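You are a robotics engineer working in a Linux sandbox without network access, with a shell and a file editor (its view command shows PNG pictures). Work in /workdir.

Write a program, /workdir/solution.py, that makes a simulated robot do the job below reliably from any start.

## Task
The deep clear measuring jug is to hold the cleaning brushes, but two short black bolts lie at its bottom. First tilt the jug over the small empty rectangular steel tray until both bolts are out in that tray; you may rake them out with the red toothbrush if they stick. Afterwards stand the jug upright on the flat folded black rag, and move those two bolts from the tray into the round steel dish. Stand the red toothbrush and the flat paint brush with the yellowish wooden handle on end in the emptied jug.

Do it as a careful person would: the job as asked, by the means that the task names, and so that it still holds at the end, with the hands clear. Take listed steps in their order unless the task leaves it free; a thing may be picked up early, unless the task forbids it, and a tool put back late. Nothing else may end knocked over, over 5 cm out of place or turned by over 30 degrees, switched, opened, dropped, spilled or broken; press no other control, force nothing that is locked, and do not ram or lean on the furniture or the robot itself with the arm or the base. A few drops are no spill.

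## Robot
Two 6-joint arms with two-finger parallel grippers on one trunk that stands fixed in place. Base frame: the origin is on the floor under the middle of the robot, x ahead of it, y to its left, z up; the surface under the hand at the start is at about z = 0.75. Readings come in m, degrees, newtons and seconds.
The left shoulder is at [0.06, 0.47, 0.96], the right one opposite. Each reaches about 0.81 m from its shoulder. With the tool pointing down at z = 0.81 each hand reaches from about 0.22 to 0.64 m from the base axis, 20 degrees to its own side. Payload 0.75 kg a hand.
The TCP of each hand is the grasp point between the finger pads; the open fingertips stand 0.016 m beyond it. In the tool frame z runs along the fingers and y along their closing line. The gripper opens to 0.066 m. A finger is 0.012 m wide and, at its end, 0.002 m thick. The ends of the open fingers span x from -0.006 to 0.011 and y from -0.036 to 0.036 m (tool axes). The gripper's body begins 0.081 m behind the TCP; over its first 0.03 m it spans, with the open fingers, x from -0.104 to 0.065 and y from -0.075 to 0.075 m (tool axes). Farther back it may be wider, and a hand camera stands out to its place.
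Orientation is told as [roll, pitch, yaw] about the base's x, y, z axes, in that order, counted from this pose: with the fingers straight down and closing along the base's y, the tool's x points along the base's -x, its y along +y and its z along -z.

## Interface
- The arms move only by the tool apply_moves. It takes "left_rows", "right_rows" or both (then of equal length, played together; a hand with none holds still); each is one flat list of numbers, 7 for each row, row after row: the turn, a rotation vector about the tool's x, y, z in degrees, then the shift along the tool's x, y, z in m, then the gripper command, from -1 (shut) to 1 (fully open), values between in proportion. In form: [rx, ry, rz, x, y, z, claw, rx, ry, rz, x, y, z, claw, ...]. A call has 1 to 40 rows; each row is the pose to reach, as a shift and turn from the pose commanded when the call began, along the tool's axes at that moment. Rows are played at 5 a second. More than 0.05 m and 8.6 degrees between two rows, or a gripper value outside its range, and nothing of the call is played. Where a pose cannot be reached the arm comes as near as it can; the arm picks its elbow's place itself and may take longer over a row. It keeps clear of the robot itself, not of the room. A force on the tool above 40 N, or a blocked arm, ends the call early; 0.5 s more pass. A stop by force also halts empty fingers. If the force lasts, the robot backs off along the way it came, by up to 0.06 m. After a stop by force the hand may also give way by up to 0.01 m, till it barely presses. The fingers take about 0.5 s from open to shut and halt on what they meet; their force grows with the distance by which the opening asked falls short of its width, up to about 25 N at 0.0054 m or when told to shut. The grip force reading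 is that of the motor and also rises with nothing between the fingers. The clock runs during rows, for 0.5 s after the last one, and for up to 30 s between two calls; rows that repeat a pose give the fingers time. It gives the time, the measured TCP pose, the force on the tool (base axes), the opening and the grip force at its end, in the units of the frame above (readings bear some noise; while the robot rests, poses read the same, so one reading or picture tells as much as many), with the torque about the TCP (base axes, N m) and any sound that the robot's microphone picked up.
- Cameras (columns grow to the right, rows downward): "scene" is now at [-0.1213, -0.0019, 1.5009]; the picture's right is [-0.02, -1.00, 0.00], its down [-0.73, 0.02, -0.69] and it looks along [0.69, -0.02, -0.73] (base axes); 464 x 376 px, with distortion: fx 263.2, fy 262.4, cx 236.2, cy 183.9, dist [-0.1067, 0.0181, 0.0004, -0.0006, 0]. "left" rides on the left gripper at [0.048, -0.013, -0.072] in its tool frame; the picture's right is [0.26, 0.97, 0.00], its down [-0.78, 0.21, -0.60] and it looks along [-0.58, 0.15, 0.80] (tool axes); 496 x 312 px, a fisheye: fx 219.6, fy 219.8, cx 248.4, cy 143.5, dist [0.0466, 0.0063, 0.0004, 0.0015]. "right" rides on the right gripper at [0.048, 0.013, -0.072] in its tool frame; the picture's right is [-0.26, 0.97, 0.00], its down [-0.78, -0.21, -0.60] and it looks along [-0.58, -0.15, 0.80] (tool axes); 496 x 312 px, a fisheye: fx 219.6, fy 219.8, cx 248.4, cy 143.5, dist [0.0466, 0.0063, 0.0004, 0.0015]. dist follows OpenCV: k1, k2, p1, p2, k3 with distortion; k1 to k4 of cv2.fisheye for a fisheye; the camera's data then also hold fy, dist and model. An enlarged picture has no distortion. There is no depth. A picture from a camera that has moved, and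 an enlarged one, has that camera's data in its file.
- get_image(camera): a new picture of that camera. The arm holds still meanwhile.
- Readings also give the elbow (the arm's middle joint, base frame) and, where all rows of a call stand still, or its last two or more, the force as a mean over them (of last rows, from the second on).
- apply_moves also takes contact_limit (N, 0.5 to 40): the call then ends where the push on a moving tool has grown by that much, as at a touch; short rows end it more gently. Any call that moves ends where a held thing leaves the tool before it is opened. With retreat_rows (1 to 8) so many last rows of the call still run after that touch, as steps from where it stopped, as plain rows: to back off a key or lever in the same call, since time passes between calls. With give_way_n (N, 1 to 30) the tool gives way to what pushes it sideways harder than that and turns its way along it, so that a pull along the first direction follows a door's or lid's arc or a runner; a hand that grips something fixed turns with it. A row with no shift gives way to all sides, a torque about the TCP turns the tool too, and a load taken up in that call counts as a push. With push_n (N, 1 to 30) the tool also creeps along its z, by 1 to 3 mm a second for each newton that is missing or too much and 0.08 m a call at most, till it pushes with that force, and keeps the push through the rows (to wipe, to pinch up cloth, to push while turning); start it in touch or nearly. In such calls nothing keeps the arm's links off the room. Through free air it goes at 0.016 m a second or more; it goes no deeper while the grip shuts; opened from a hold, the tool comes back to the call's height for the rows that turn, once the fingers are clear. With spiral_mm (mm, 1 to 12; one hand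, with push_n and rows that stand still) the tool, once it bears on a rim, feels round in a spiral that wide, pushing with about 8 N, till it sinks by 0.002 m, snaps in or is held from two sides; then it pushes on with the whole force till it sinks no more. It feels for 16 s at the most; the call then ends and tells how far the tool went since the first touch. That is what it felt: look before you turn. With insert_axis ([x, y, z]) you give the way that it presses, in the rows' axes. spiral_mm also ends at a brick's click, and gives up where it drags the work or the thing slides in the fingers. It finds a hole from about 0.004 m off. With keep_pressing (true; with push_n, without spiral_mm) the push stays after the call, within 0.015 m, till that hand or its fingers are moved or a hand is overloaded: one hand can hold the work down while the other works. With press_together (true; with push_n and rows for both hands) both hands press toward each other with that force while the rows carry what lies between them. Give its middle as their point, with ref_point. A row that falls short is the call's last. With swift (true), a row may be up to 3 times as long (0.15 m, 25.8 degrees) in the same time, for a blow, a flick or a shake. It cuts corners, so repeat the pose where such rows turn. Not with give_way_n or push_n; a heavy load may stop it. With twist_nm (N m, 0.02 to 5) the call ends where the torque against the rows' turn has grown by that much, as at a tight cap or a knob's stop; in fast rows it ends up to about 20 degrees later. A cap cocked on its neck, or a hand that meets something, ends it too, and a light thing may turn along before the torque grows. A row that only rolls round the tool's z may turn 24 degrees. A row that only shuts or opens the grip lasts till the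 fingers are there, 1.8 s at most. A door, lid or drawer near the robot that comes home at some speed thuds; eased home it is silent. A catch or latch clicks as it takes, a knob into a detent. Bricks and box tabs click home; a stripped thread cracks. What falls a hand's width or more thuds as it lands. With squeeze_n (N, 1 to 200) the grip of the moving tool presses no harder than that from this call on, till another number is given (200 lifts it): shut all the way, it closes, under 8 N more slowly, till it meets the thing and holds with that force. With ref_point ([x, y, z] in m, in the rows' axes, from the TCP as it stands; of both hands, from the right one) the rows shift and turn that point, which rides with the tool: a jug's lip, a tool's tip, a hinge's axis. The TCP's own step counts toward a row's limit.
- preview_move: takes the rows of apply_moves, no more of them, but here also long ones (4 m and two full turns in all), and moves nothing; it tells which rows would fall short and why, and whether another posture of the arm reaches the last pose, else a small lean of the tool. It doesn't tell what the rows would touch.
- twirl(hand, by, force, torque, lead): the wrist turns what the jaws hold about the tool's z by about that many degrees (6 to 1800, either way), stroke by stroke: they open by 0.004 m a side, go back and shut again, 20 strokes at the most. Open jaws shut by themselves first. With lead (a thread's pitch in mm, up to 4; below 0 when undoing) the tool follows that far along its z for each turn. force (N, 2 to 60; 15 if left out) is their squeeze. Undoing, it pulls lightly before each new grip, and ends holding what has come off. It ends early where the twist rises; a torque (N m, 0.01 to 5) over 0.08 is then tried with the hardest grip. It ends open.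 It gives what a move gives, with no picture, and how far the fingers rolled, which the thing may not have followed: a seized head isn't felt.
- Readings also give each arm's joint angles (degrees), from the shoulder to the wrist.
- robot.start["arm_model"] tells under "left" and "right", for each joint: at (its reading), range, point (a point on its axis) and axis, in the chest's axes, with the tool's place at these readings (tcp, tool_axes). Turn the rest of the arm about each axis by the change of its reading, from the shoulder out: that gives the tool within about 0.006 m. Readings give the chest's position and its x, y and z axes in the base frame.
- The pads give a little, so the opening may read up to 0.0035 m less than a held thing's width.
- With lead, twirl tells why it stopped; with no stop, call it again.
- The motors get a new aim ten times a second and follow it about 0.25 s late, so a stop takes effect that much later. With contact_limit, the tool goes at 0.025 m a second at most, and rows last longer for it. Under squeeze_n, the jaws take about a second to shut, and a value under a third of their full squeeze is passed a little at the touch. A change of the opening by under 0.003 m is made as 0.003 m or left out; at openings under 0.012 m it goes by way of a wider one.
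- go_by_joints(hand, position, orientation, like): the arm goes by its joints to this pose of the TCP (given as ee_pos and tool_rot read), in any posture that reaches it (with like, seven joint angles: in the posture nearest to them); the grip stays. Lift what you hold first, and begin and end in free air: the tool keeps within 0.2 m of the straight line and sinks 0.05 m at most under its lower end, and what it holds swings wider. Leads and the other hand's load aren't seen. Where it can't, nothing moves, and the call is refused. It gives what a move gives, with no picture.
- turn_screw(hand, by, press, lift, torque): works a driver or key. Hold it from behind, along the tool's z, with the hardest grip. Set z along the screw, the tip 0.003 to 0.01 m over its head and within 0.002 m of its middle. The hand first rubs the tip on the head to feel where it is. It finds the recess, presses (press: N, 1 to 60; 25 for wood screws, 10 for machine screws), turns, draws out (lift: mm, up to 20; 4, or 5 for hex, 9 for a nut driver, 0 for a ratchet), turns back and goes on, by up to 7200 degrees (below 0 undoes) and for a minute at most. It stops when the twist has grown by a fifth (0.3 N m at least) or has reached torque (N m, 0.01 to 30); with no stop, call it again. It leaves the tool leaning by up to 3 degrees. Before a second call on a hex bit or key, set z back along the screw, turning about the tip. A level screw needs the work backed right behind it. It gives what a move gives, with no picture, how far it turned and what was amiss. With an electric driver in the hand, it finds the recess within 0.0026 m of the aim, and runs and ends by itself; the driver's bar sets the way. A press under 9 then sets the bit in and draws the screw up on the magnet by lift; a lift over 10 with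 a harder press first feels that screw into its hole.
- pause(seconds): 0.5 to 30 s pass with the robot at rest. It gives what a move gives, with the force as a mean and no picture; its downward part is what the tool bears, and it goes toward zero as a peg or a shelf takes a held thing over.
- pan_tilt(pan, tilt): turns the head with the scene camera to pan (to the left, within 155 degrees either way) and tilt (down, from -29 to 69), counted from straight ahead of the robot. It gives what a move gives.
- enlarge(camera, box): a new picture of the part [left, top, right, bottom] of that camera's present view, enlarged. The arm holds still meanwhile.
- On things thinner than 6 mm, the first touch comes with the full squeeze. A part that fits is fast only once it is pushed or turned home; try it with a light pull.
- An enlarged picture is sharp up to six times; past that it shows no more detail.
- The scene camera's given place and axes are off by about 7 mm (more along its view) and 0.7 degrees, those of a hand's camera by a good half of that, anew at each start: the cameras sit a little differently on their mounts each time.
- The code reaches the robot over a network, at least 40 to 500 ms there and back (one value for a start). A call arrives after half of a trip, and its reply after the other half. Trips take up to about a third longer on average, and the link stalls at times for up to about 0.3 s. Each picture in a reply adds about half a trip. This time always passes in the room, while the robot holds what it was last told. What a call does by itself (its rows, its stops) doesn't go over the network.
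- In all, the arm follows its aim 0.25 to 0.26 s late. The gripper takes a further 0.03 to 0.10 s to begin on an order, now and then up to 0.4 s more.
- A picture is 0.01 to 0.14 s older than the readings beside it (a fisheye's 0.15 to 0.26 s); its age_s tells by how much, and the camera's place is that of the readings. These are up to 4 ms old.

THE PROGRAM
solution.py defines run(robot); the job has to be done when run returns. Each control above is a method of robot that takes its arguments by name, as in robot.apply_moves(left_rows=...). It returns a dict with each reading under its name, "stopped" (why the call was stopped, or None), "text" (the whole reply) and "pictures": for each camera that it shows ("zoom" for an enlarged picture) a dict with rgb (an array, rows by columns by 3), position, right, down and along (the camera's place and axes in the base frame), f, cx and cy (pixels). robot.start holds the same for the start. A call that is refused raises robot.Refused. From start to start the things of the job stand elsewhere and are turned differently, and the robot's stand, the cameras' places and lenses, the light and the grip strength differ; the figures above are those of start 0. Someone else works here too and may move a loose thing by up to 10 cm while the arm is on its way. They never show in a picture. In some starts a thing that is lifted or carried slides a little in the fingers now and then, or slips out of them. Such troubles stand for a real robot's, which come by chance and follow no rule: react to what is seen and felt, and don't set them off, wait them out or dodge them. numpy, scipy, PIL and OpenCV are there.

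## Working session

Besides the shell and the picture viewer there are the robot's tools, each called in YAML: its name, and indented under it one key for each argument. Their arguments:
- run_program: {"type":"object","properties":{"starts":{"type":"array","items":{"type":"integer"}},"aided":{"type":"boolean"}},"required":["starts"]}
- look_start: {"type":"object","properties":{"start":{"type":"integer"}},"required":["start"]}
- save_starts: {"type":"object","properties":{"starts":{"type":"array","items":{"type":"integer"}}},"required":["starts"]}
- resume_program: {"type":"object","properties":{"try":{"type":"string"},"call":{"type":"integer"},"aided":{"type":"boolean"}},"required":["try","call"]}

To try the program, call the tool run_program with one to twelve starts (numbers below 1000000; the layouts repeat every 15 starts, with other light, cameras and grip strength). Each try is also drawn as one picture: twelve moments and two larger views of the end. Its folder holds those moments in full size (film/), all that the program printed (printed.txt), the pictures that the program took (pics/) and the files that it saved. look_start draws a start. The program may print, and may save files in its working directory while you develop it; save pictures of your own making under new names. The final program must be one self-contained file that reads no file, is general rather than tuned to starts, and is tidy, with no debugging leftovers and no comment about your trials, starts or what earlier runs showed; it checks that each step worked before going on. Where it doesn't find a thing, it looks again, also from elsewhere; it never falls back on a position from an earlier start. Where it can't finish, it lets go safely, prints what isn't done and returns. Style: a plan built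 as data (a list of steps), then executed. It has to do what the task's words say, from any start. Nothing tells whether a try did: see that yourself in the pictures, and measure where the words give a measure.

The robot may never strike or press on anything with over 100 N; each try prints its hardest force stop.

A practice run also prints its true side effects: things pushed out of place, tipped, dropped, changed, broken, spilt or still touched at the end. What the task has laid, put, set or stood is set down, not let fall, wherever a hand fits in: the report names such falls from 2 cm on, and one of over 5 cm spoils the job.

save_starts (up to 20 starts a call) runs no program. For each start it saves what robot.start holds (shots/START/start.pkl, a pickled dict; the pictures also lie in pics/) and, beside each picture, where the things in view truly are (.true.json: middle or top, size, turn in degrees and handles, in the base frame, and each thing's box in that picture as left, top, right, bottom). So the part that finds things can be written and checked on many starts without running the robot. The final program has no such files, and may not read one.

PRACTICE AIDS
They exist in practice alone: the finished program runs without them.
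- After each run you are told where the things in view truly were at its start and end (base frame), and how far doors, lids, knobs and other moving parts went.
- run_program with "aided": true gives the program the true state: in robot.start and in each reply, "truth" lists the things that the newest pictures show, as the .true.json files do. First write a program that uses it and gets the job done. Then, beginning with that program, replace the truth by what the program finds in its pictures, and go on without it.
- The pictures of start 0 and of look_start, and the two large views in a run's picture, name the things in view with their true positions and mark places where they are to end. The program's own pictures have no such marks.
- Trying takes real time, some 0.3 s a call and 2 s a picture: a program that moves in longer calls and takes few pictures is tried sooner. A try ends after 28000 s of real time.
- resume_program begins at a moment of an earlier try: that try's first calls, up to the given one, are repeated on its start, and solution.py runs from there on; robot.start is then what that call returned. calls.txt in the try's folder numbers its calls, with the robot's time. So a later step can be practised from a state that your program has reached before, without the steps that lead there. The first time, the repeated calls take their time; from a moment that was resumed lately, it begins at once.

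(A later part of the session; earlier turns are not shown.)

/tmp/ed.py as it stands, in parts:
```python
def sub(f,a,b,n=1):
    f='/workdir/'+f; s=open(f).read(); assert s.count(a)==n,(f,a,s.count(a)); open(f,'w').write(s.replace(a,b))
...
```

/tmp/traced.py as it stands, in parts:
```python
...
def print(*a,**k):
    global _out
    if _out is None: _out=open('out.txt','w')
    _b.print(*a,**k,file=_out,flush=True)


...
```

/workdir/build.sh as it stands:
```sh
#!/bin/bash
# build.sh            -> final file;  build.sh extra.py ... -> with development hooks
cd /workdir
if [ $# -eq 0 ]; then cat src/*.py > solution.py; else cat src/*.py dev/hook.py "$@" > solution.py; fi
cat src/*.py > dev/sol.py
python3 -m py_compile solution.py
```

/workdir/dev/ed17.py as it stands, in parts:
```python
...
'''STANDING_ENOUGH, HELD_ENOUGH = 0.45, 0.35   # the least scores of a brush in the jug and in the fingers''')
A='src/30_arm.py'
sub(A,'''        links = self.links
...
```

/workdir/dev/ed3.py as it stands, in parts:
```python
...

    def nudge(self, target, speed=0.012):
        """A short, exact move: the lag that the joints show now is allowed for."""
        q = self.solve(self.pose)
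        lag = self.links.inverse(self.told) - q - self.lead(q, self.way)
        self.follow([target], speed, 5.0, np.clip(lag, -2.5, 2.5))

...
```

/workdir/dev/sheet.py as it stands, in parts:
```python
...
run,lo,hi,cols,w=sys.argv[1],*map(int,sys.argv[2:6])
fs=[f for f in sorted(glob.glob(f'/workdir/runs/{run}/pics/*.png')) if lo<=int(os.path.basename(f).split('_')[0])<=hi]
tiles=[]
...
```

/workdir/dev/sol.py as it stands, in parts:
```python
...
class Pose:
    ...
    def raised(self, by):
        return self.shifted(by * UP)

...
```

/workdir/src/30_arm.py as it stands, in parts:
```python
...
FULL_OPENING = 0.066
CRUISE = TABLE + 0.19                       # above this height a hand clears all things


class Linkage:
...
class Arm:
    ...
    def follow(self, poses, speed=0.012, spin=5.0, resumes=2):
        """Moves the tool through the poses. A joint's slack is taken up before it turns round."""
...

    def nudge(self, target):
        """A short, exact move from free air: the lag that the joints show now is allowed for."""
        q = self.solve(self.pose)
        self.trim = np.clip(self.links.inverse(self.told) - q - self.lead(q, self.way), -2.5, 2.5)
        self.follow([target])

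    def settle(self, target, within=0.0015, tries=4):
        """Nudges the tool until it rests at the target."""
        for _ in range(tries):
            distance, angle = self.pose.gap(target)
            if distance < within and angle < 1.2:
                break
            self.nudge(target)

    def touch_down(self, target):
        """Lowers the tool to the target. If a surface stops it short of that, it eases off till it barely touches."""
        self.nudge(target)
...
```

run_program:
  starts: [301,302,303,304,305,306,307,308,309,310,311,312]

```text
start 301: the program ran to its end; ended at 729 s after 313 calls; force stops 0; side effects: none; picture: runs/043_start301/film.png
truly, at the start (base frame, m): measuring jug middle [0.45, -0.015, 0.822], turned -90.0 degrees; small steel tray middle [0.43, -0.28, 0.766], turned -90.0 degrees; folded dark rag middle [0.349, 0.315, 0.757], turned -55.0 degrees; steel parts dish middle [0.631, -0.041, 0.771], turned 134.0 degrees; old toothbrush middle [0.283, 0.012, 0.757], turned 150.0 degrees; parts brush middle [0.256, -0.165, 0.754], turned -112.0 degrees
truly, at the end (base frame, m): measuring jug middle [0.398, 0.266, 0.827], turned -1.0 degrees; small steel tray middle [0.431, -0.28, 0.766], turned -90.0 degrees; folded dark rag middle [0.349, 0.314, 0.757], turned -55.0 degrees; short bolt middle [0.622, -0.041, 0.769], turned 49.0 degrees; steel parts dish middle [0.631, -0.041, 0.771], turned 134.0 degrees; short bolt middle [0.654, -0.057, 0.769], turned 33.0 degrees; old toothbrush middle [0.373, 0.231, 0.84], turned 74.0 degrees; parts brush middle [0.407, 0.29, 0.832], turned -135.0 degrees; unwashed fork leg middle [0.283, -0.838, 0.772], turned -90.0 degrees; green cloth middle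 [0.437, -0.505, 0.762], its own corners [[0.346, -0.53, 0.751], [0.424, -0.582, 0.751], [0.491, -0.472, 0.751], [0.333, -0.475, 0.751]], 46% lying open; red screwdriver middle [0.527, 0.73, 0.77], turned -32.0 degrees; fork inner tube middle [0.373, -0.89, 0.762], turned 0.0 degrees
truly, parts that move: blow gun trigger turns from 0 (shut) to 20 (open) degrees: -0 at the start, -0 to -0 on the way, -0 at the end
The job is done.

start 302: the program ran to its end; ended at 859 s after 383 calls; force stops 0; side effects: none; picture: runs/043_start302/film.png
truly, at the start (base frame, m): measuring jug middle [0.45, -0.115, 0.822], turned -90.0 degrees; small steel tray middle [0.43, -0.38, 0.766], turned -90.0 degrees; folded dark rag middle [0.362, 0.16, 0.757], turned 18.0 degrees; short bolt middle [0.45, -0.092, 0.759], turned -90.0 degrees; steel parts dish middle [0.713, -0.179, 0.771], turned -47.0 degrees; short bolt middle [0.45, -0.132, 0.759], turned -90.0 degrees; old toothbrush middle [0.34, -0.191, 0.757], turned -90.0 degrees; parts brush middle [0.28, -0.257, 0.754], turned -90.0 degrees
truly, at the end (base frame, m): measuring jug middle [0.422, 0.17, 0.827], turned -60.0 degrees; small steel tray middle [0.43, -0.38, 0.766], turned -90.0 degrees; folded dark rag middle [0.362, 0.161, 0.757], turned 18.0 degrees; short bolt middle [0.703, -0.201, 0.769], turned -166.0 degrees; steel parts dish middle [0.713, -0.179, 0.771], turned -47.0 degrees; short bolt middle [0.705, -0.163, 0.769], turned 19.0 degrees; old toothbrush middle [0.396, 0.15, 0.84], turned 61.0 degrees; parts brush middle [0.444, 0.208, 0.833], turned -136.0 degrees; green cloth middle [0.437, -0.605, 0.762], its own corners [[0.346, -0.63, 0.751], [0.424, -0.682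, 0.751], [0.491, -0.572, 0.751], [0.333, -0.575, 0.751]], 46% lying open; red screwdriver middle [0.527, 0.63, 0.77], turned -32.0 degrees; ratchet handle middle [0.579, 0.722, 0.804], turned -165.0 degrees; unwashed fork leg middle [0.283, -0.938, 0.772], turned -90.0 degrees; club hammer middle [0.662, 0.707, 0.789], turned -163.0 degrees
truly, parts that move: blow gun trigger turns from 0 (shut) to 20 (open) degrees: -0 at the start, -0 to -0 on the way, -0 at the end
While trying to stand the paint brush in the jug: the right arm was stopped: stopped in row 4 (right hand): the held thing left the tool; the commanded pose is now the measured one.
While trying to stand the paint brush in the jug: the left arm was stopped: stopped in row 12 (left hand): the held thing left the tool; the commanded pose is now the measured one.
The job is done.

start 303: the program ran to its end; ended at 702 s after 304 calls; force stops 0; side effects: none; picture: runs/043_start303/film.png
truly, at the start (base frame, m): measuring jug middle [0.45, -0.015, 0.822], turned -90.0 degrees; small steel tray middle [0.43, -0.28, 0.766], turned -90.0 degrees; folded dark rag middle [0.349, 0.338, 0.757], turned -61.0 degrees; steel parts dish middle [0.711, -0.215, 0.771], turned -90.0 degrees; old toothbrush middle [0.281, -0.036, 0.757], turned -125.0 degrees; parts brush middle [0.239, -0.225, 0.754], turned -89.0 degrees
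truly, at the end (base frame, m): measuring jug middle [0.389, 0.29, 0.827], turned -2.0 degrees; small steel tray middle [0.43, -0.28, 0.766], turned -90.0 degrees; folded dark rag middle [0.347, 0.338, 0.757], turned -62.0 degrees; short bolt middle [0.699, -0.217, 0.769], turned -153.0 degrees; steel parts dish middle [0.711, -0.215, 0.771], turned -90.0 degrees; short bolt middle [0.714, -0.239, 0.769], turned -166.0 degrees; old toothbrush middle [0.364, 0.255, 0.84], turned 74.0 degrees; parts brush middle [0.403, 0.307, 0.832], turned -151.0 degrees; unwashed fork leg middle [0.283, -0.838, 0.772], turned -90.0 degrees; green cloth middle [0.437, -0.505, 0.762], its own corners [[0.346, -0.53, 0.751], [0.424, -0.582, 0.751], [0.491, -0.472, 0.751], [0.333, -0.475, 0.751]], 46% lying open; red screwdriver middle [0.527, 0.73, 0.77], turned -32.0 degrees; fork inner tube middle [0.373, -0.89, 0.762], turned 0.0 degrees
truly, parts that move: blue pliers handle turns from 0 (shut) to 30 (open) degrees: 0 at the start, 0 to 0 on the way, 0 at the end
The job is done.

start 304: the program ran to its end; ended at 793 s after 325 calls; force stops 0; side effects: none; picture: runs/043_start304/film.png
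truly, at the start (base frame, m): measuring jug middle [0.45, -0.015, 0.822], turned -90.0 degrees; small steel tray middle [0.43, -0.28, 0.766], turned -90.0 degrees; folded dark rag middle [0.36, 0.291, 0.757], turned -129.0 degrees; steel parts dish middle [0.631, -0.071, 0.771], turned 11.0 degrees; old toothbrush middle [0.291, 0.008, 0.757], turned 141.0 degrees; parts brush middle [0.279, -0.106, 0.754], turned -155.0 degrees
truly, at the end (base frame, m): measuring jug middle [0.329, 0.243, 0.827], turned -50.0 degrees; small steel tray middle [0.43, -0.28, 0.766], turned -90.0 degrees; folded dark rag middle [0.359, 0.292, 0.757], turned -129.0 degrees; short bolt middle [0.633, -0.051, 0.769], turned -107.0 degrees; steel parts dish middle [0.631, -0.071, 0.771], turned 11.0 degrees; short bolt middle [0.615, -0.085, 0.769], turned 44.0 degrees; old toothbrush middle [0.3, 0.223, 0.84], turned 57.0 degrees; parts brush middle [0.351, 0.267, 0.832], turned -165.0 degrees; unwashed fork leg middle [0.283, -0.838, 0.772], turned -90.0 degrees; green cloth middle [0.437, -0.505, 0.762], its own corners [[0.346, -0.53, 0.751], [0.424, -0.582, 0.751], [0.491, -0.472, 0.751], [0.333, -0.475, 0.751]], 46% lying open; red screwdriver middle [0.527, 0.73, 0.77], turned -32.0 degrees; fork inner tube middle [0.373, -0.89, 0.762], turned 0.0 degrees
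truly, parts that move: blow gun trigger turns from 0 (shut) to 20 (open) degrees: -0 at the start, -0 to -0 on the way, -0 at the end
The job is done.

start 305: the program ran to its end; ended at 732 s after 318 calls; force stops 0; side effects: none; picture: runs/043_start305/film.png
truly, at the start (base frame, m): measuring jug middle [0.45, -0.015, 0.822], turned -90.0 degrees; small steel tray middle [0.43, -0.28, 0.766], turned -90.0 degrees; folded dark rag middle [0.343, 0.282, 0.757], turned 167.0 degrees; steel parts dish middle [0.642, -0.065, 0.771], turned -93.0 degrees; old toothbrush middle [0.295, 0.038, 0.757], turned 0.0 degrees; parts brush middle [0.276, -0.117, 0.754], turned 176.0 degrees
truly, at the end (base frame, m): measuring jug middle [0.304, 0.293, 0.827], turned -1.0 degrees; small steel tray middle [0.43, -0.28, 0.766], turned -90.0 degrees; folded dark rag middle [0.339, 0.282, 0.757], turned 167.0 degrees; steel parts dish middle [0.642, -0.065, 0.771], turned -93.0 degrees; short bolt middle [0.631, -0.078, 0.769], turned 40.0 degrees; old toothbrush middle [0.276, 0.261, 0.84], turned 73.0 degrees; parts brush middle [0.316, 0.312, 0.832], turned -151.0 degrees; unwashed fork leg middle [0.283, -0.838, 0.772], turned -90.0 degrees; green cloth middle [0.437, -0.505, 0.762], its own corners [[0.346, -0.53, 0.751], [0.424, -0.582, 0.751], [0.491, -0.472, 0.751], [0.333, -0.475, 0.751]], 46% lying open; red screwdriver middle [0.527, 0.73, 0.77], turned -32.0 degrees; fork inner tube middle [0.373, -0.89, 0.762], turned 0.0 degrees
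truly, parts that move: blow gun trigger turns from 0 (shut) to 20 (open) degrees: -0 at the start, -0 to -0 on the way, -0 at the end
The job is done.

start 306: the program ran to its end; ended at 722 s after 332 calls; force stops 1, the hardest at 40 N; side effects: none; picture: runs/043_start306/film.png
truly, at the start (base frame, m): measuring jug middle [0.45, -0.015, 0.822], turned -90.0 degrees; small steel tray middle [0.47, -0.266, 0.766], turned 177.0 degrees; folded dark rag middle [0.353, 0.28, 0.757], turned -33.0 degrees; short bolt middle [0.45, 0.008, 0.759], turned -90.0 degrees; steel parts dish middle [0.707, -0.151, 0.771], turned -125.0 degrees; short bolt middle [0.45, -0.032, 0.759], turned -90.0 degrees; old toothbrush middle [0.34, -0.091, 0.757], turned -90.0 degrees; parts brush middle [0.276, -0.107, 0.754], turned 90.0 degrees; green cloth middle [0.437, -0.505, 0.762], its own corners [[0.346, -0.53, 0.751], [0.424, -0.582, 0.751], [0.491, -0.472, 0.751], [0.333, -0.475, 0.751]], 46% lying open
truly, at the end (base frame, m): measuring jug middle [0.399, 0.232, 0.827], turned -90.0 degrees; small steel tray middle [0.47, -0.266, 0.766], turned 177.0 degrees; folded dark rag middle [0.354, 0.28, 0.757], turned -33.0 degrees; short bolt middle [0.697, -0.139, 0.769], turned 18.0 degrees; steel parts dish middle [0.707, -0.151, 0.771], turned -125.0 degrees; short bolt middle [0.69, -0.173, 0.769], turned -173.0 degrees; old toothbrush middle [0.383, 0.214, 0.84], turned 60.0 degrees; parts brush middle [0.427, 0.265, 0.832], turned -150.0 degrees; unwashed fork leg middle [0.283, -0.838, 0.772], turned -90.0 degrees; green cloth middle [0.437, -0.505, 0.762], its own corners [[0.346, -0.53, 0.751], [0.424, -0.582, 0.751], [0.491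, -0.472, 0.751], [0.333, -0.475, 0.751]], 46% lying open; red screwdriver middle [0.527, 0.73, 0.77], turned -32.0 degrees; fork inner tube middle [0.373, -0.89, 0.762], turned 0.0 degrees
truly, parts that move: blow gun trigger turns from 0 (shut) to 20 (open) degrees: -0 at the start, -0 to -0 on the way, -0 at the end
While trying to stand the paint brush in the jug: the right arm was stopped: stopped in row 4 (right hand): the force on the tool passed its limit at 40 N (the readings are from after the stop); the commanded pose is now the measured one.
The job is done.

start 307: the program ran to its end; ended at 802 s after 306 calls; force stops 0; side effects: none; picture: runs/043_start307/film.png
truly, at the start (base frame, m): measuring jug middle [0.45, -0.015, 0.822], turned -90.0 degrees; small steel tray middle [0.43, -0.28, 0.766], turned -90.0 degrees; folded dark rag middle [0.383, 0.216, 0.757], turned 6.0 degrees; steel parts dish middle [0.702, -0.147, 0.771], turned 81.0 degrees; old toothbrush middle [0.34, -0.078, 0.757], turned -84.0 degrees; parts brush middle [0.275, -0.1, 0.754], turned -140.0 degrees
truly, at the end (base frame, m): measuring jug middle [0.454, 0.226, 0.827], turned -1.0 degrees; small steel tray middle [0.43, -0.28, 0.766], turned -90.0 degrees; folded dark rag middle [0.382, 0.216, 0.757], turned 6.0 degrees; short bolt middle [0.684, -0.18, 0.769], turned -138.0 degrees; steel parts dish middle [0.702, -0.147, 0.771], turned 81.0 degrees; short bolt middle [0.692, -0.15, 0.769], turned -161.0 degrees; old toothbrush middle [0.42, 0.194, 0.84], turned 59.0 degrees; parts brush middle [0.472, 0.237, 0.832], turned -164.0 degrees; unwashed fork leg middle [0.283, -0.838, 0.772], turned -90.0 degrees; green cloth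 middle [0.437, -0.505, 0.762], its own corners [[0.346, -0.53, 0.751], [0.424, -0.582, 0.751], [0.491, -0.472, 0.751], [0.333, -0.475, 0.751]], 46% lying open; red screwdriver middle [0.527, 0.73, 0.77], turned -32.0 degrees; fork inner tube middle [0.373, -0.89, 0.762], turned 0.0 degrees
truly, parts that move: blow gun trigger turns from 0 (shut) to 20 (open) degrees: -0 at the start, -0 to -0 on the way, -0 at the end
The job is done.

start 308: the program ran to its end; ended at 702 s after 315 calls; force stops 0; side effects: none; picture: runs/043_start308/film.png
truly, at the start (base frame, m): measuring jug middle [0.45, -0.115, 0.822], turned -90.0 degrees; small steel tray middle [0.43, -0.38, 0.766], turned -90.0 degrees; folded dark rag middle [0.356, 0.153, 0.757], turned 164.0 degrees; steel parts dish middle [0.712, -0.185, 0.771], turned 132.0 degrees; old toothbrush middle [0.289, -0.1, 0.757], turned 128.0 degrees; parts brush middle [0.248, -0.297, 0.754], turned -89.0 degrees
truly, at the end (base frame, m): measuring jug middle [0.316, 0.17, 0.827], turned -9.0 degrees; small steel tray middle [0.43, -0.38, 0.766], turned -90.0 degrees; folded dark rag middle [0.355, 0.153, 0.757], turned 164.0 degrees; short bolt middle [0.7, -0.2, 0.769], turned 15.0 degrees; steel parts dish middle [0.712, -0.185, 0.771], turned 132.0 degrees; short bolt middle [0.713, -0.163, 0.769], turned 50.0 degrees; old toothbrush middle [0.314, 0.134, 0.838], turned 119.0 degrees; parts brush middle [0.335, 0.182, 0.832], turned -160.0 degrees; green cloth middle [0.437, -0.606, 0.762], its own corners [[0.346, -0.63, 0.751], [0.424, -0.682, 0.751], [0.491, -0.572, 0.751], [0.333, -0.575, 0.751]], 46% lying open; red screwdriver middle [0.527, 0.63, 0.77],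 turned -32.0 degrees; unwashed fork leg middle [0.283, -0.938, 0.772], turned -90.0 degrees; ratchet handle middle [0.579, 0.722, 0.804], turned -165.0 degrees; club hammer middle [0.662, 0.707, 0.789], turned -163.0 degrees
truly, parts that move: blow gun trigger turns from 0 (shut) to 20 (open) degrees: -0 at the start, -0 to -0 on the way, -0 at the end
The job is done.

start 309: the program ran to its end; ended at 743 s after 285 calls; force stops 0; side effects: none; picture: runs/043_start309/film.png
truly, at the start (base frame, m): measuring jug middle [0.45, -0.065, 0.822], turned -90.0 degrees; small steel tray middle [0.43, -0.33, 0.766], turned -90.0 degrees; folded dark rag middle [0.352, 0.149, 0.757], turned -24.0 degrees; steel parts dish middle [0.723, -0.218, 0.771], turned 21.0 degrees; old toothbrush middle [0.34, -0.141, 0.757], turned -90.0 degrees; parts brush middle [0.257, -0.156, 0.754], turned -93.0 degrees
truly, at the end (base frame, m): measuring jug middle [0.404, 0.113, 0.827], turned -71.0 degrees; small steel tray middle [0.43, -0.33, 0.766], turned -90.0 degrees; folded dark rag middle [0.353, 0.15, 0.757], turned -24.0 degrees; short bolt middle [0.738, -0.238, 0.769], turned 175.0 degrees; steel parts dish middle [0.723, -0.218, 0.771], turned 21.0 degrees; short bolt middle [0.705, -0.219, 0.769], turned 23.0 degrees; old toothbrush middle [0.382, 0.093, 0.84], turned 63.0 degrees; parts brush middle [0.431, 0.14, 0.832], turned -153.0 degrees; green cloth middle [0.437, -0.555, 0.762], its own corners [[0.346, -0.58, 0.751], [0.424, -0.632, 0.751], [0.491, -0.522, 0.751], [0.333, -0.525, 0.751]], 46% lying open; unwashed fork leg middle [0.283, -0.888, 0.772], turned -90.0 degrees; red screwdriver middle [0.527, 0.68,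 0.77], turned -32.0 degrees
truly, parts that move: blow gun trigger turns from 0 (shut) to 20 (open) degrees: -0 at the start, -0 to -0 on the way, -0 at the end
The job is done.

start 310: the program ran to its end; ended at 759 s after 331 calls; force stops 0; side effects: none; picture: runs/043_start310/film.png
truly, at the start (base frame, m): measuring jug middle [0.45, -0.115, 0.822], turned -90.0 degrees; small steel tray middle [0.43, -0.38, 0.766], turned -90.0 degrees; folded dark rag middle [0.336, 0.141, 0.757], turned -75.0 degrees; short bolt middle [0.45, -0.092, 0.759], turned -90.0 degrees; steel parts dish middle [0.744, -0.264, 0.771], turned -90.0 degrees; short bolt middle [0.45, -0.132, 0.759], turned -90.0 degrees; old toothbrush middle [0.292, -0.106, 0.757], turned -146.0 degrees; parts brush middle [0.28, -0.257, 0.754], turned -90.0 degrees; 14 mm socket middle [0.572, 0.569, 0.769], turned -90.0 degrees; red screwdriver middle [0.527, 0.63, 0.77], turned -32.0 degrees; club hammer middle [0.662, 0.707, 0.789], turned -163.0 degrees
truly, at the end (base frame, m): measuring jug middle [0.357, 0.078, 0.827], turned -59.0 degrees; small steel tray middle [0.43, -0.38, 0.766], turned -90.0 degrees; folded dark rag middle [0.336, 0.143, 0.757], turned -75.0 degrees; short bolt middle [0.729, -0.268, 0.769], turned 20.0 degrees; steel parts dish middle [0.744, -0.264, 0.771], turned -90.0 degrees; short bolt middle [0.725, -0.289, 0.769], turned 175.0 degrees; old toothbrush middle [0.349, 0.067, 0.834], turned 118.0 degrees; parts brush middle [0.364, 0.095, 0.834], turned 74.0 degrees; green cloth middle [0.437, -0.605, 0.762], its own corners [[0.346, -0.63, 0.751], [0.424, -0.682, 0.751], [0.491, -0.572, 0.751], [0.333, -0.575, 0.751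]], 46% lying open; red screwdriver middle [0.527, 0.63, 0.77], turned -32.0 degrees; unwashed fork leg middle [0.283, -0.938, 0.772], turned -90.0 degrees; ratchet handle middle [0.579, 0.722, 0.804], turned -165.0 degrees; club hammer middle [0.662, 0.707, 0.789], turned -163.0 degrees
truly, parts that move: blow gun trigger turns from 0 (shut) to 20 (open) degrees: -0 at the start, -0 to -0 on the way, -0 at the end
The job is done.

start 311: the program ran to its end; ended at 843 s after 363 calls; force stops 0; side effects: none; picture: runs/043_start311/film.png
truly, at the start (base frame, m): measuring jug middle [0.45, 0.085, 0.822], turned -90.0 degrees; small steel tray middle [0.43, -0.18, 0.766], turned -90.0 degrees; folded dark rag middle [0.33, 0.436, 0.757], turned -80.0 degrees; short bolt middle [0.45, 0.108, 0.759], turned -90.0 degrees; steel parts dish middle [0.61, 0.06, 0.771], turned -92.0 degrees; short bolt middle [0.45, 0.068, 0.759], turned -90.0 degrees; old toothbrush middle [0.34, 0.009, 0.757], turned -90.0 degrees; parts brush middle [0.268, 0.023, 0.754], turned 130.0 degrees
truly, at the end (base frame, m): measuring jug middle [0.346, 0.381, 0.827], turned -39.0 degrees; small steel tray middle [0.43, -0.18, 0.766], turned -90.0 degrees; folded dark rag middle [0.329, 0.437, 0.757], turned -80.0 degrees; short bolt middle [0.621, 0.031, 0.769], turned 104.0 degrees; steel parts dish middle [0.61, 0.06, 0.771], turned -92.0 degrees; short bolt middle [0.6, 0.073, 0.769], turned -11.0 degrees; old toothbrush middle [0.326, 0.36, 0.839], turned 85.0 degrees; parts brush middle [0.356, 0.414, 0.832], turned -135.0 degrees; unwashed fork leg middle [0.283, -0.738, 0.772], turned -90.0 degrees; fork inner tube middle [0.373,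 -0.79, 0.762], turned 0.0 degrees; fork inner tube middle [0.413, -0.79, 0.762], turned 0.0 degrees; fork spring middle [0.457, -0.8, 0.758], turned 0.0 degrees; green cloth middle [0.437, -0.405, 0.762], its own corners [[0.346, -0.43, 0.751], [0.424, -0.482, 0.751], [0.491, -0.372, 0.751], [0.333, -0.375, 0.751]], 46% lying open; fork spring middle [0.485, -0.8, 0.758], turned 0.0 degrees
The job is done.

start 312: the program ran to its end; ended at 614 s after 288 calls; force stops 0; side effects: none; picture: runs/043_start312/film.png
truly, at the start (base frame, m): measuring jug middle [0.45, -0.065, 0.822], turned -90.0 degrees; small steel tray middle [0.43, -0.33, 0.766], turned -90.0 degrees; folded dark rag middle [0.361, 0.134, 0.757], turned 179.0 degrees; short bolt middle [0.45, -0.042, 0.759], turned -90.0 degrees; steel parts dish middle [0.62, -0.09, 0.771], turned -169.0 degrees; short bolt middle [0.45, -0.082, 0.759], turned -90.0 degrees; old toothbrush middle [0.295, -0.047, 0.757], turned 132.0 degrees; parts brush middle [0.28, -0.207, 0.754], turned -90.0 degrees; green cloth middle [0.437, -0.555, 0.762], its own corners [[0.346, -0.58, 0.751], [0.424, -0.632, 0.751], [0.491, -0.522, 0.751], [0.333, -0.525, 0.751]], 46% lying open
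truly, at the end (base frame, m): measuring jug middle [0.295, 0.132, 0.827], turned -138.0 degrees; small steel tray middle [0.43, -0.33, 0.766], turned -90.0 degrees; folded dark rag middle [0.362, 0.136, 0.757], turned 178.0 degrees; short bolt middle [0.613, -0.109, 0.769], turned -147.0 degrees; steel parts dish middle [0.62, -0.09, 0.771], turned -169.0 degrees; short bolt middle [0.599, -0.096, 0.769], turned 169.0 degrees; old toothbrush middle [0.32, 0.128, 0.833], turned 159.0 degrees; parts brush middle [0.318, 0.173, 0.832], turned -115.0 degrees; green cloth middle [0.437, -0.555, 0.762], its own corners [[0.346, -0.58, 0.751], [0.424, -0.632, 0.751], [0.491, -0.522, 0.751], [0.333, -0.525, 0.751]], 46% lying open; unwashed fork leg middle [0.283, -0.888, 0.772], turned -90.0 degrees; red screwdriver middle [0.527, 0.68, 0.77], turned -32.0 degrees
The job is done.
```

```bash
cd /workdir && python3 - <<'EOF'
import cv2,glob,os,numpy as np
def sheet(run,n,cols,w):
    fs=sorted(glob.glob(f'runs/{run}/pics/*.png'))[-n:]
    tiles=[]
    for f in fs:
        im=cv2.imread(f); s=min(w/im.shape[1],0.75*w/im.shape[0]); im=cv2.resize(im,None,fx=s,fy=s,interpolation=cv2.INTER_AREA)
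        t=np.zeros((int(0.75*w)+1,w+1,3),np.uint8); t[:im.shape[0],:im.shape[1]]=im; cv2.putText(t,os.path.basename(f)[:-4],(2,12),0,0.45,(0,255,255)); tiles.append(t)
    while len(tiles)%cols: tiles.append(tiles[0]*0)
    return np.vstack([np.hstack(tiles[i:i+cols]) for i in range(0,len(tiles),cols)])
cv2.imwrite('v/a.png',sheet('043_start305',12,4,300))
EOF
sed -n 235,300p runs/043_start306/calls.txt | awk '{printf "%s:%s:%s ", $1,$2,substr($4,1,3)}'; echo;  ls runs/043_start306/pics | grep png | awk -F_ '$1>=260' | tr '\n' ' '
```

```text
235:490.2:get 236:493.4:app 237:493.5:enl 238:493.6:get 239:496.6:app 240:497.6:app 241:499.2:app 242:504.4:app 243:504.5:enl 244:504.6:enl 245:504.8:enl 246:504.9:enl 247:505.0:enl 248:505.1:enl 249:511.8:enl 250:512.9:enl 251:533.0:app 252:533.1:enl 253:533.2:get 254:536.2:app 255:536.2:enl 256:536.4:get 257:539.2:app 258:540.2:app 259:541.6:app 260:543.0:app 261:544.4:app 262:546.8:app 263:552.9:app 264:554.0:app 265:555.7:app 266:556.7:app 267:558.1:app 268:559.5:app 269:561.7:app 270:574.5:app 271:575.8:app 272:580.9:app 273:581.0:enl 274:581.1:get 275:584.5:app 276:585.5:app 277:585.5:enl 278:585.6:get 279:589.0:app 280:590.0:app 281:591.0:app 282:592.0:app 283:593.4:app 284:595.1:app 285:596.5:app 286:598.4:app 287:603.6:app 288:603.7:enl 289:615.1:app 290:615.1:enl 291:615.2:enl 292:618.4:app 293:622.3:app 294:623.7:app 295:625.1:app 296:626.5:app 297:627.9:app 298:629.8:app 299:635.7:app 300:635.7:enl 
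260_zoom.png 263_zoom.png 265_zoom.png 266_zoom.png 270_zoom.png 271_right.png 273_zoom.png 274_right.png 279_zoom.png 280_zoom.png 281_zoom.png 282_zoom.png 283_zoom.png 284_zoom.png 285_zoom.png 287_zoom.png 289_zoom.png 290_right.png 292_zoom.png 293_right.png 312_zoom.png 313_left.png 316_zoom.png 317_left.png 327_zoom.png 330_zoom.png 331_zoom.png 340_zoom.png 341_zoom.png 344_zoom.png 347_zoom.png 348_zoom.png 349_zoom.png 352_zoom.png 353_zoom.png 354_zoom.png 355_zoom.png 357_zoom.png 359_zoom.png 360_zoom.png 361_zoom.png 362_zoom.png 365_zoom.png 366_zoom.png 368_zoom.png 370_zoom.png 371_zoom.png 373_zoom.png 
```

View /workdir/v/a.png

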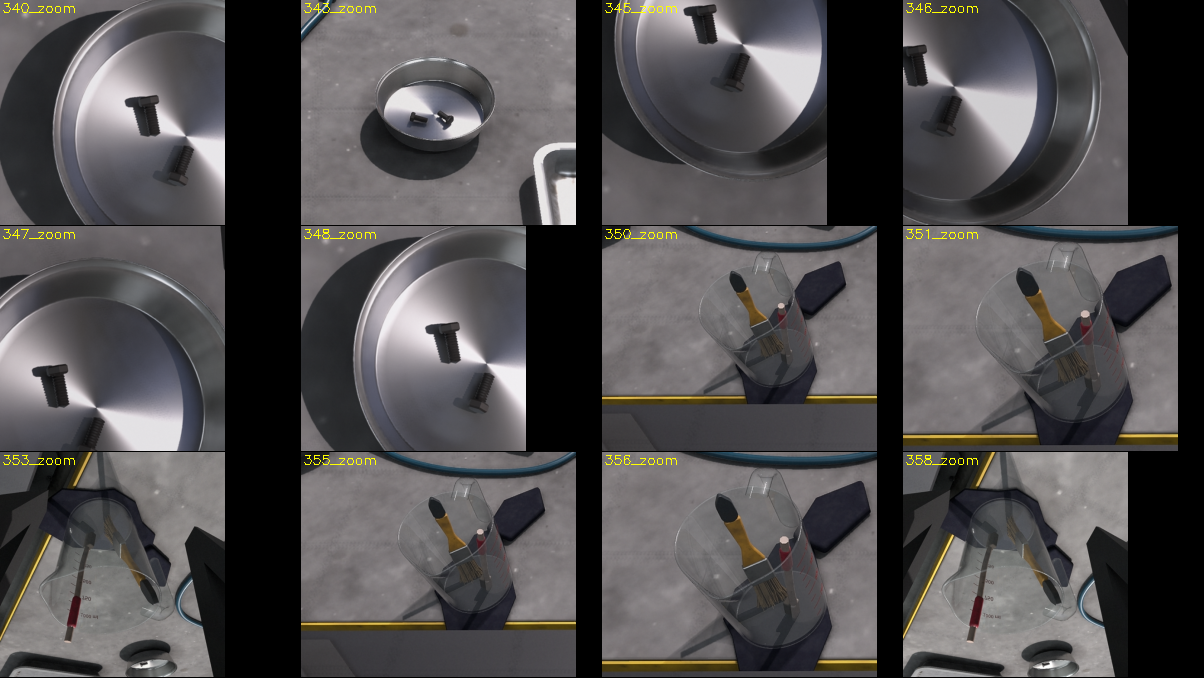

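```bash
cd /workdir && cp solution.py solution_043.py && cat > solution.py <<'EOF'
def run(robot):
    print([l for l in robot.start["text"].split("\n") if not l.startswith(("left", "chest", "head"))])
    robot.enlarge(camera="scene", box=[200, 130, 360, 260])
    robot.get_image(camera="right")
EOF
```

```text
(no output)
```

resume_program:
  try: "043_start306"
  call: 241
  aided: true

```text
start 306: the program ran to its end; ended at 499 s after 2 calls; force stops 1, the hardest at 40 N; side effects: none; picture: runs/044_start306/film.png
truly, at the start (base frame, m): measuring jug middle [0.45, -0.015, 0.822], turned -90.0 degrees; small steel tray middle [0.47, -0.266, 0.766], turned 177.0 degrees; folded dark rag middle [0.353, 0.28, 0.757], turned -33.0 degrees; short bolt middle [0.45, 0.008, 0.759], turned -90.0 degrees; steel parts dish middle [0.707, -0.151, 0.771], turned -125.0 degrees; short bolt middle [0.45, -0.032, 0.759], turned -90.0 degrees; old toothbrush middle [0.34, -0.091, 0.757], turned -90.0 degrees; parts brush middle [0.276, -0.107, 0.754], turned 90.0 degrees; green cloth middle [0.437, -0.505, 0.762], its own corners [[0.346, -0.53, 0.751], [0.424, -0.582, 0.751], [0.491, -0.472, 0.751], [0.333, -0.475, 0.751]], 46% lying open
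truly, at the end (base frame, m): measuring jug middle [0.399, 0.232, 0.827], turned -90.0 degrees; small steel tray middle [0.47, -0.266, 0.766], turned 177.0 degrees; folded dark rag middle [0.354, 0.28, 0.757], turned -33.0 degrees; steel parts dish middle [0.707, -0.151, 0.771], turned -125.0 degrees; old toothbrush middle [0.383, 0.214, 0.84], turned 60.0 degrees; parts brush middle [0.276, -0.107, 0.754], turned 90.0 degrees; green cloth middle [0.437, -0.505, 0.762], its own corners [[0.346, -0.53, 0.751], [0.424, -0.582, 0.751], [0.491, -0.472, 0.751], [0.333, -0.475, 0.751]], 46% lying open; red screwdriver middle [0.527, 0.73, 0.77], turned -32.0 degrees
truly, parts that move: blow gun trigger turns from 0 (shut) to 20 (open) degrees: -0 at the start, -0 to -0 on the way, -0 at the end
['clock: 499.2', 'right_ee_pos: [0.2788, -0.1751, 0.7688]', 'right_tool_rot: [-2.7, -39.9, 91.8]', 'right_ft_force: [-4.2, -4.2, 4.4]', 'right_ft_torque: [-0.32, -0.17, -0.27]', 'right_gripper_width: 0.0315', 'right_finger_force: 0.1', 'right_joint angles: [38.0, 24.7, 0.0, 137.6, 108.4, 31.0, -156.5]', 'right_elbow: [0.2009, -0.3599, 1.208]', "right joints allow a turn about the tool's z of: [230.0, -20.0]", 'stops so far: 1, the hardest at 40 N', 'stopped in row 4 (right hand): the force on the tool passed its limit at 40 N (the readings are from after the stop); the commanded pose is now the measured one']
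```

```bash
cd /workdir && ./build.sh && md5sum solution.py && python3 - <<'EOF'
import cv2,glob,numpy as np
fs=['runs/043_start306/pics/273_zoom.png','runs/043_start306/pics/274_right.png']+sorted(glob.glob('runs/044_start306/pics/*.png'))
t=[]
for f in fs:
    im=cv2.imread(f); s=min(640/im.shape[1],440/im.shape[0]); im=cv2.resize(im,None,fx=s,fy=s,interpolation=cv2.INTER_CUBIC); T=np.zeros((441,641,3),np.uint8); T[:im.shape[0],:im.shape[1]]=im; t.append(T)
im=np.vstack([np.hstack(t[:2]),np.hstack(t[2:4])]); cv2.imwrite('v/a.png',(255*(im/255.)**0.75).astype(np.uint8))
EOF
```

```text
5e59835f0503b2d553d57d19f3efa83e  solution.py
```

View /workdir/v/a.png

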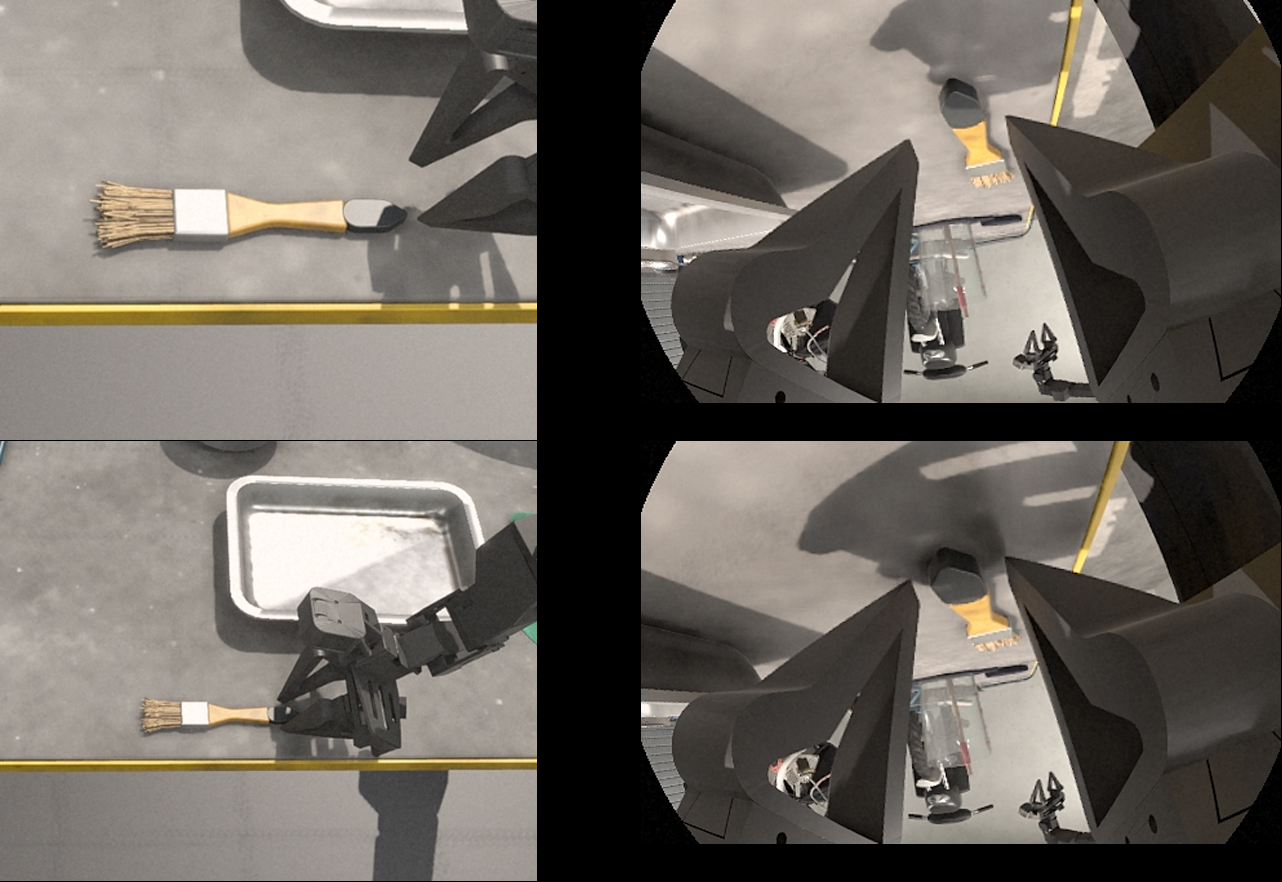

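```bash
cd /workdir && cp -r src src_043 && python3 - <<'EOF'
import sys; sys.path.insert(0,'dev')
from ed import sub, between
sub('src/30_arm.py','''    def nudge(self, target):''','''    def nudge(self, target, speed=0.012):''')
sub('src/30_arm.py','''-2.5, 2.5)
        self.follow([target])''','''-2.5, 2.5)
        self.follow([target], speed)''')
sub('src/30_arm.py','''        self.nudge(target)
        short =''','''        self.nudge(target, CREEP)
        short =''')
sub('src/30_arm.py','''        self.nudge(target)
        for _ in range(3):
            start = self.pose
            self.nudge(start.raised(-0.005))''','''        self.nudge(target, CREEP)
        for _ in range(3):
            start = self.pose
            self.nudge(start.raised(-0.005), CREEP)''')
sub('src/30_arm.py','''# above this height a hand clears all things
''','''# above this height a hand clears all things
CREEP = 0.003                               # m a row where a hand is about to touch
''')
EOF
./build.sh && python3 dev/lint.py && md5sum solution.py && grep -n "#\|\"\"\"" solution.py | grep -i "trial\|earlier\|start [0-9]\|run \|debug\|todo\|layout\|practice" ; sed -n 1,140p src/20_views.py
```

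```text
unused def run
twice []
1997 lines
599c2939d94da1a16324030d9cf4881a  solution.py
144:    """A level raster: rows run along x, columns along y."""
# ---------------------------------------------------------------- pictures

class Grid:
    """A level raster: rows run along x, columns along y."""

    def __init__(self, bounds, step):
        self.step = step
        self.xs = np.arange(bounds[0], bounds[1], step)
        self.ys = np.arange(bounds[2], bounds[3], step)
        self.shape = (len(self.xs), len(self.ys))

    @classmethod
    def around(cls, centre, radius, step):
        return cls((centre[0] - radius, centre[0] + radius, centre[1] - radius, centre[1] + radius), step)

    def points(self, z):
        x, y = np.meshgrid(self.xs, self.ys, indexing="ij")
        return np.stack([x, y, np.full_like(x, z)], -1)

    def place(self, row, column):
        return np.stack([self.xs[0] + row * self.step, self.ys[0] + column * self.step], -1)


class View:
    """A picture with the pose of its camera; `free` marks the pixels that show the room."""

    def __init__(self, picture, pose=None):
        self.picture = picture
        self.rgb = np.ascontiguousarray(picture["rgb"])
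        axes = np.array([picture[k] for k in ("right", "down", "along")], float).T
        self.pose = pose or Pose(picture["position"], Rotation.from_matrix(axes).as_matrix())
        self.focal = np.array([picture["f"], picture.get("fy", picture["f"])], float)
        self.centre = np.array([picture["cx"], picture["cy"]], float)
        self.lens = picture.get("model")
        self.free = np.zeros(self.rgb.shape[:2], np.uint8)
        self.free[2:-2, 2:-2] = 1
        if self.lens == "fisheye":
            v, u = np.indices(self.free.shape)
            self.free[np.hypot(u - self.centre[0], v - self.centre[1]) > 0.48 * self.free.shape[1]] = 0

    @property
    def log_grey(self):
        return np.log(self.rgb.mean(2, dtype=np.float32) + 8)

    def colours(self):
        """Brightness, redness, the yellow of wood, and edges; not a number where the room is hidden."""
        red, green, blue = np.moveaxis(np.log(self.rgb.astype(np.float32) + 12), -1, 0)
        grey = (red + green + blue) / 3
        yellow = green - blue - np.median((green - blue)[self.free > 0])
        wood = np.minimum(np.minimum(yellow, 0.3), 1.1 - yellow)
        edges = np.log(blur(np.hypot(*np.gradient(blur(grey, 0.7))), 1.0) + 0.008)
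        colours = np.dstack([grey, blur(red - green, 0.7), blur(wood, 0.8), edges])
        colours[self.free == 0] = np.nan
        return colours

    def project(self, points):
        x, y, z = np.moveaxis((np.asarray(points, float) - self.pose.p) @ self.pose.R, -1, 0)
        if self.lens == "fisheye":
            r = np.hypot(x, y) + 1e-12
            t = np.arctan2(r, z)
            gain = t * np.polyval([*self.picture["dist"][::-1], 1.0], t * t) / r
            u, v = gain * x, gain * y
        else:
            u, v = x / np.maximum(z, 1e-3), y / np.maximum(z, 1e-3)
            if self.lens:
                k1, k2, p1, p2, k3 = self.picture["dist"]
                r2 = u * u + v * v
                gain = np.polyval([k3, k2, k1, 1.0], r2)
                u, v = (u * gain + 2 * p1 * u * v + p2 * (r2 + 2 * u * u),
                        v * gain + 2 * p2 * u * v + p1 * (r2 + 2 * v * v))
        return np.stack([u, v], -1) * self.focal + self.centre

    def hide(self, points):
        """Marks the pixels behind a convex body as unknown."""
        ahead = points[(points - self.pose.p) @ self.pose.R[:, 2] > 0.01]
        if len(ahead) > 2:
            hull = cv2.convexHull(np.clip(self.project(ahead), -9000, 9000).astype(np.int32))
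            cv2.fillConvexPoly(self.free, hull, 0)
            cv2.polylines(self.free, [hull], True, 0, 5)

    def without(self, points):
        view = View(self.picture, self.pose)
        view.free = self.free.copy()
        view.hide(points)
        return view

    def shows(self, points):
        return pick_pixels(self.free, self.project(points), cv2.INTER_NEAREST) > 0

    def flatten(self, image, grid, z):
        """The image as seen from above on the level z, and where that is known."""
        pixels = self.project(grid.points(z))
        return pick_pixels(image, pixels), pick_pixels(self.free, pixels, cv2.INTER_NEAREST)

    def box(self, points):
        """The part of this picture that holds the points, or None if they lie outside it."""
        pixels = self.project(points).reshape(-1, 2)
        size = np.array(self.free.shape[::-1])
        low, high = np.clip(pixels.min(0), 0, size - 1), np.clip(pixels.max(0), 0, size - 1)
        return [int(v) for v in (*low, *np.ceil(high))] if (high - low).min() > 8 else None


def pick_pixels(image, pixels, how=cv2.INTER_LINEAR, border=0):
    """Values of an image at an array of pixel positions."""
    shape = pixels.shape[:-1]
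    flat = np.clip(pixels, -1e4, 1e4).astype(np.float32).reshape(-1, shape[-1] if shape else 1, 2)
    return cv2.remap(image, flat, None, how, borderValue=(border,) * 4).reshape(shape + image.shape[2:])


def blur(image, sigma):
    return cv2.GaussianBlur(image, (0, 0), sigma)


def blur_within(image, mask, sigma):
    return blur(image * mask, sigma) / (blur(mask, sigma) + 1e-6)


def disc(radius):
    return cv2.getStructuringElement(cv2.MORPH_ELLIPSE, (2 * radius + 1, 2 * radius + 1))


def meet_level(origin, rays, z=TABLE):
    return origin + rays * ((z - origin[2]) / rays[..., 2])[..., None]


def mosaic(views, step=0.001):
    """Joins views from one place into one that looks straight down on the bench."""
    grid, eye = Grid((BENCH[0], BENCH[1] + 0.1, *BENCH[2:]), step), views[0].pose.p
    total, weight = 0.0, 1e-6
    for view in views:
        inside = view.flatten(cv2.distanceTransform(view.free, cv2.DIST_L2, 3), grid, TABLE)[0][..., None]
        total, weight = total + inside * view.flatten(view.rgb, grid, TABLE)[0], weight + inside
    joined = View(dict(rgb=(total / weight).astype(np.uint8), position=eye, right=[0, 1, 0], down=[1, 0, 0],
                       along=-UP, f=(eye[2] - TABLE) / step, cx=(eye[1] - grid.ys[0]) / step,
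                       cy=(eye[0] - grid.xs[0]) / step))
    joined.free &= weight[..., 0] > 1
    return joined
```

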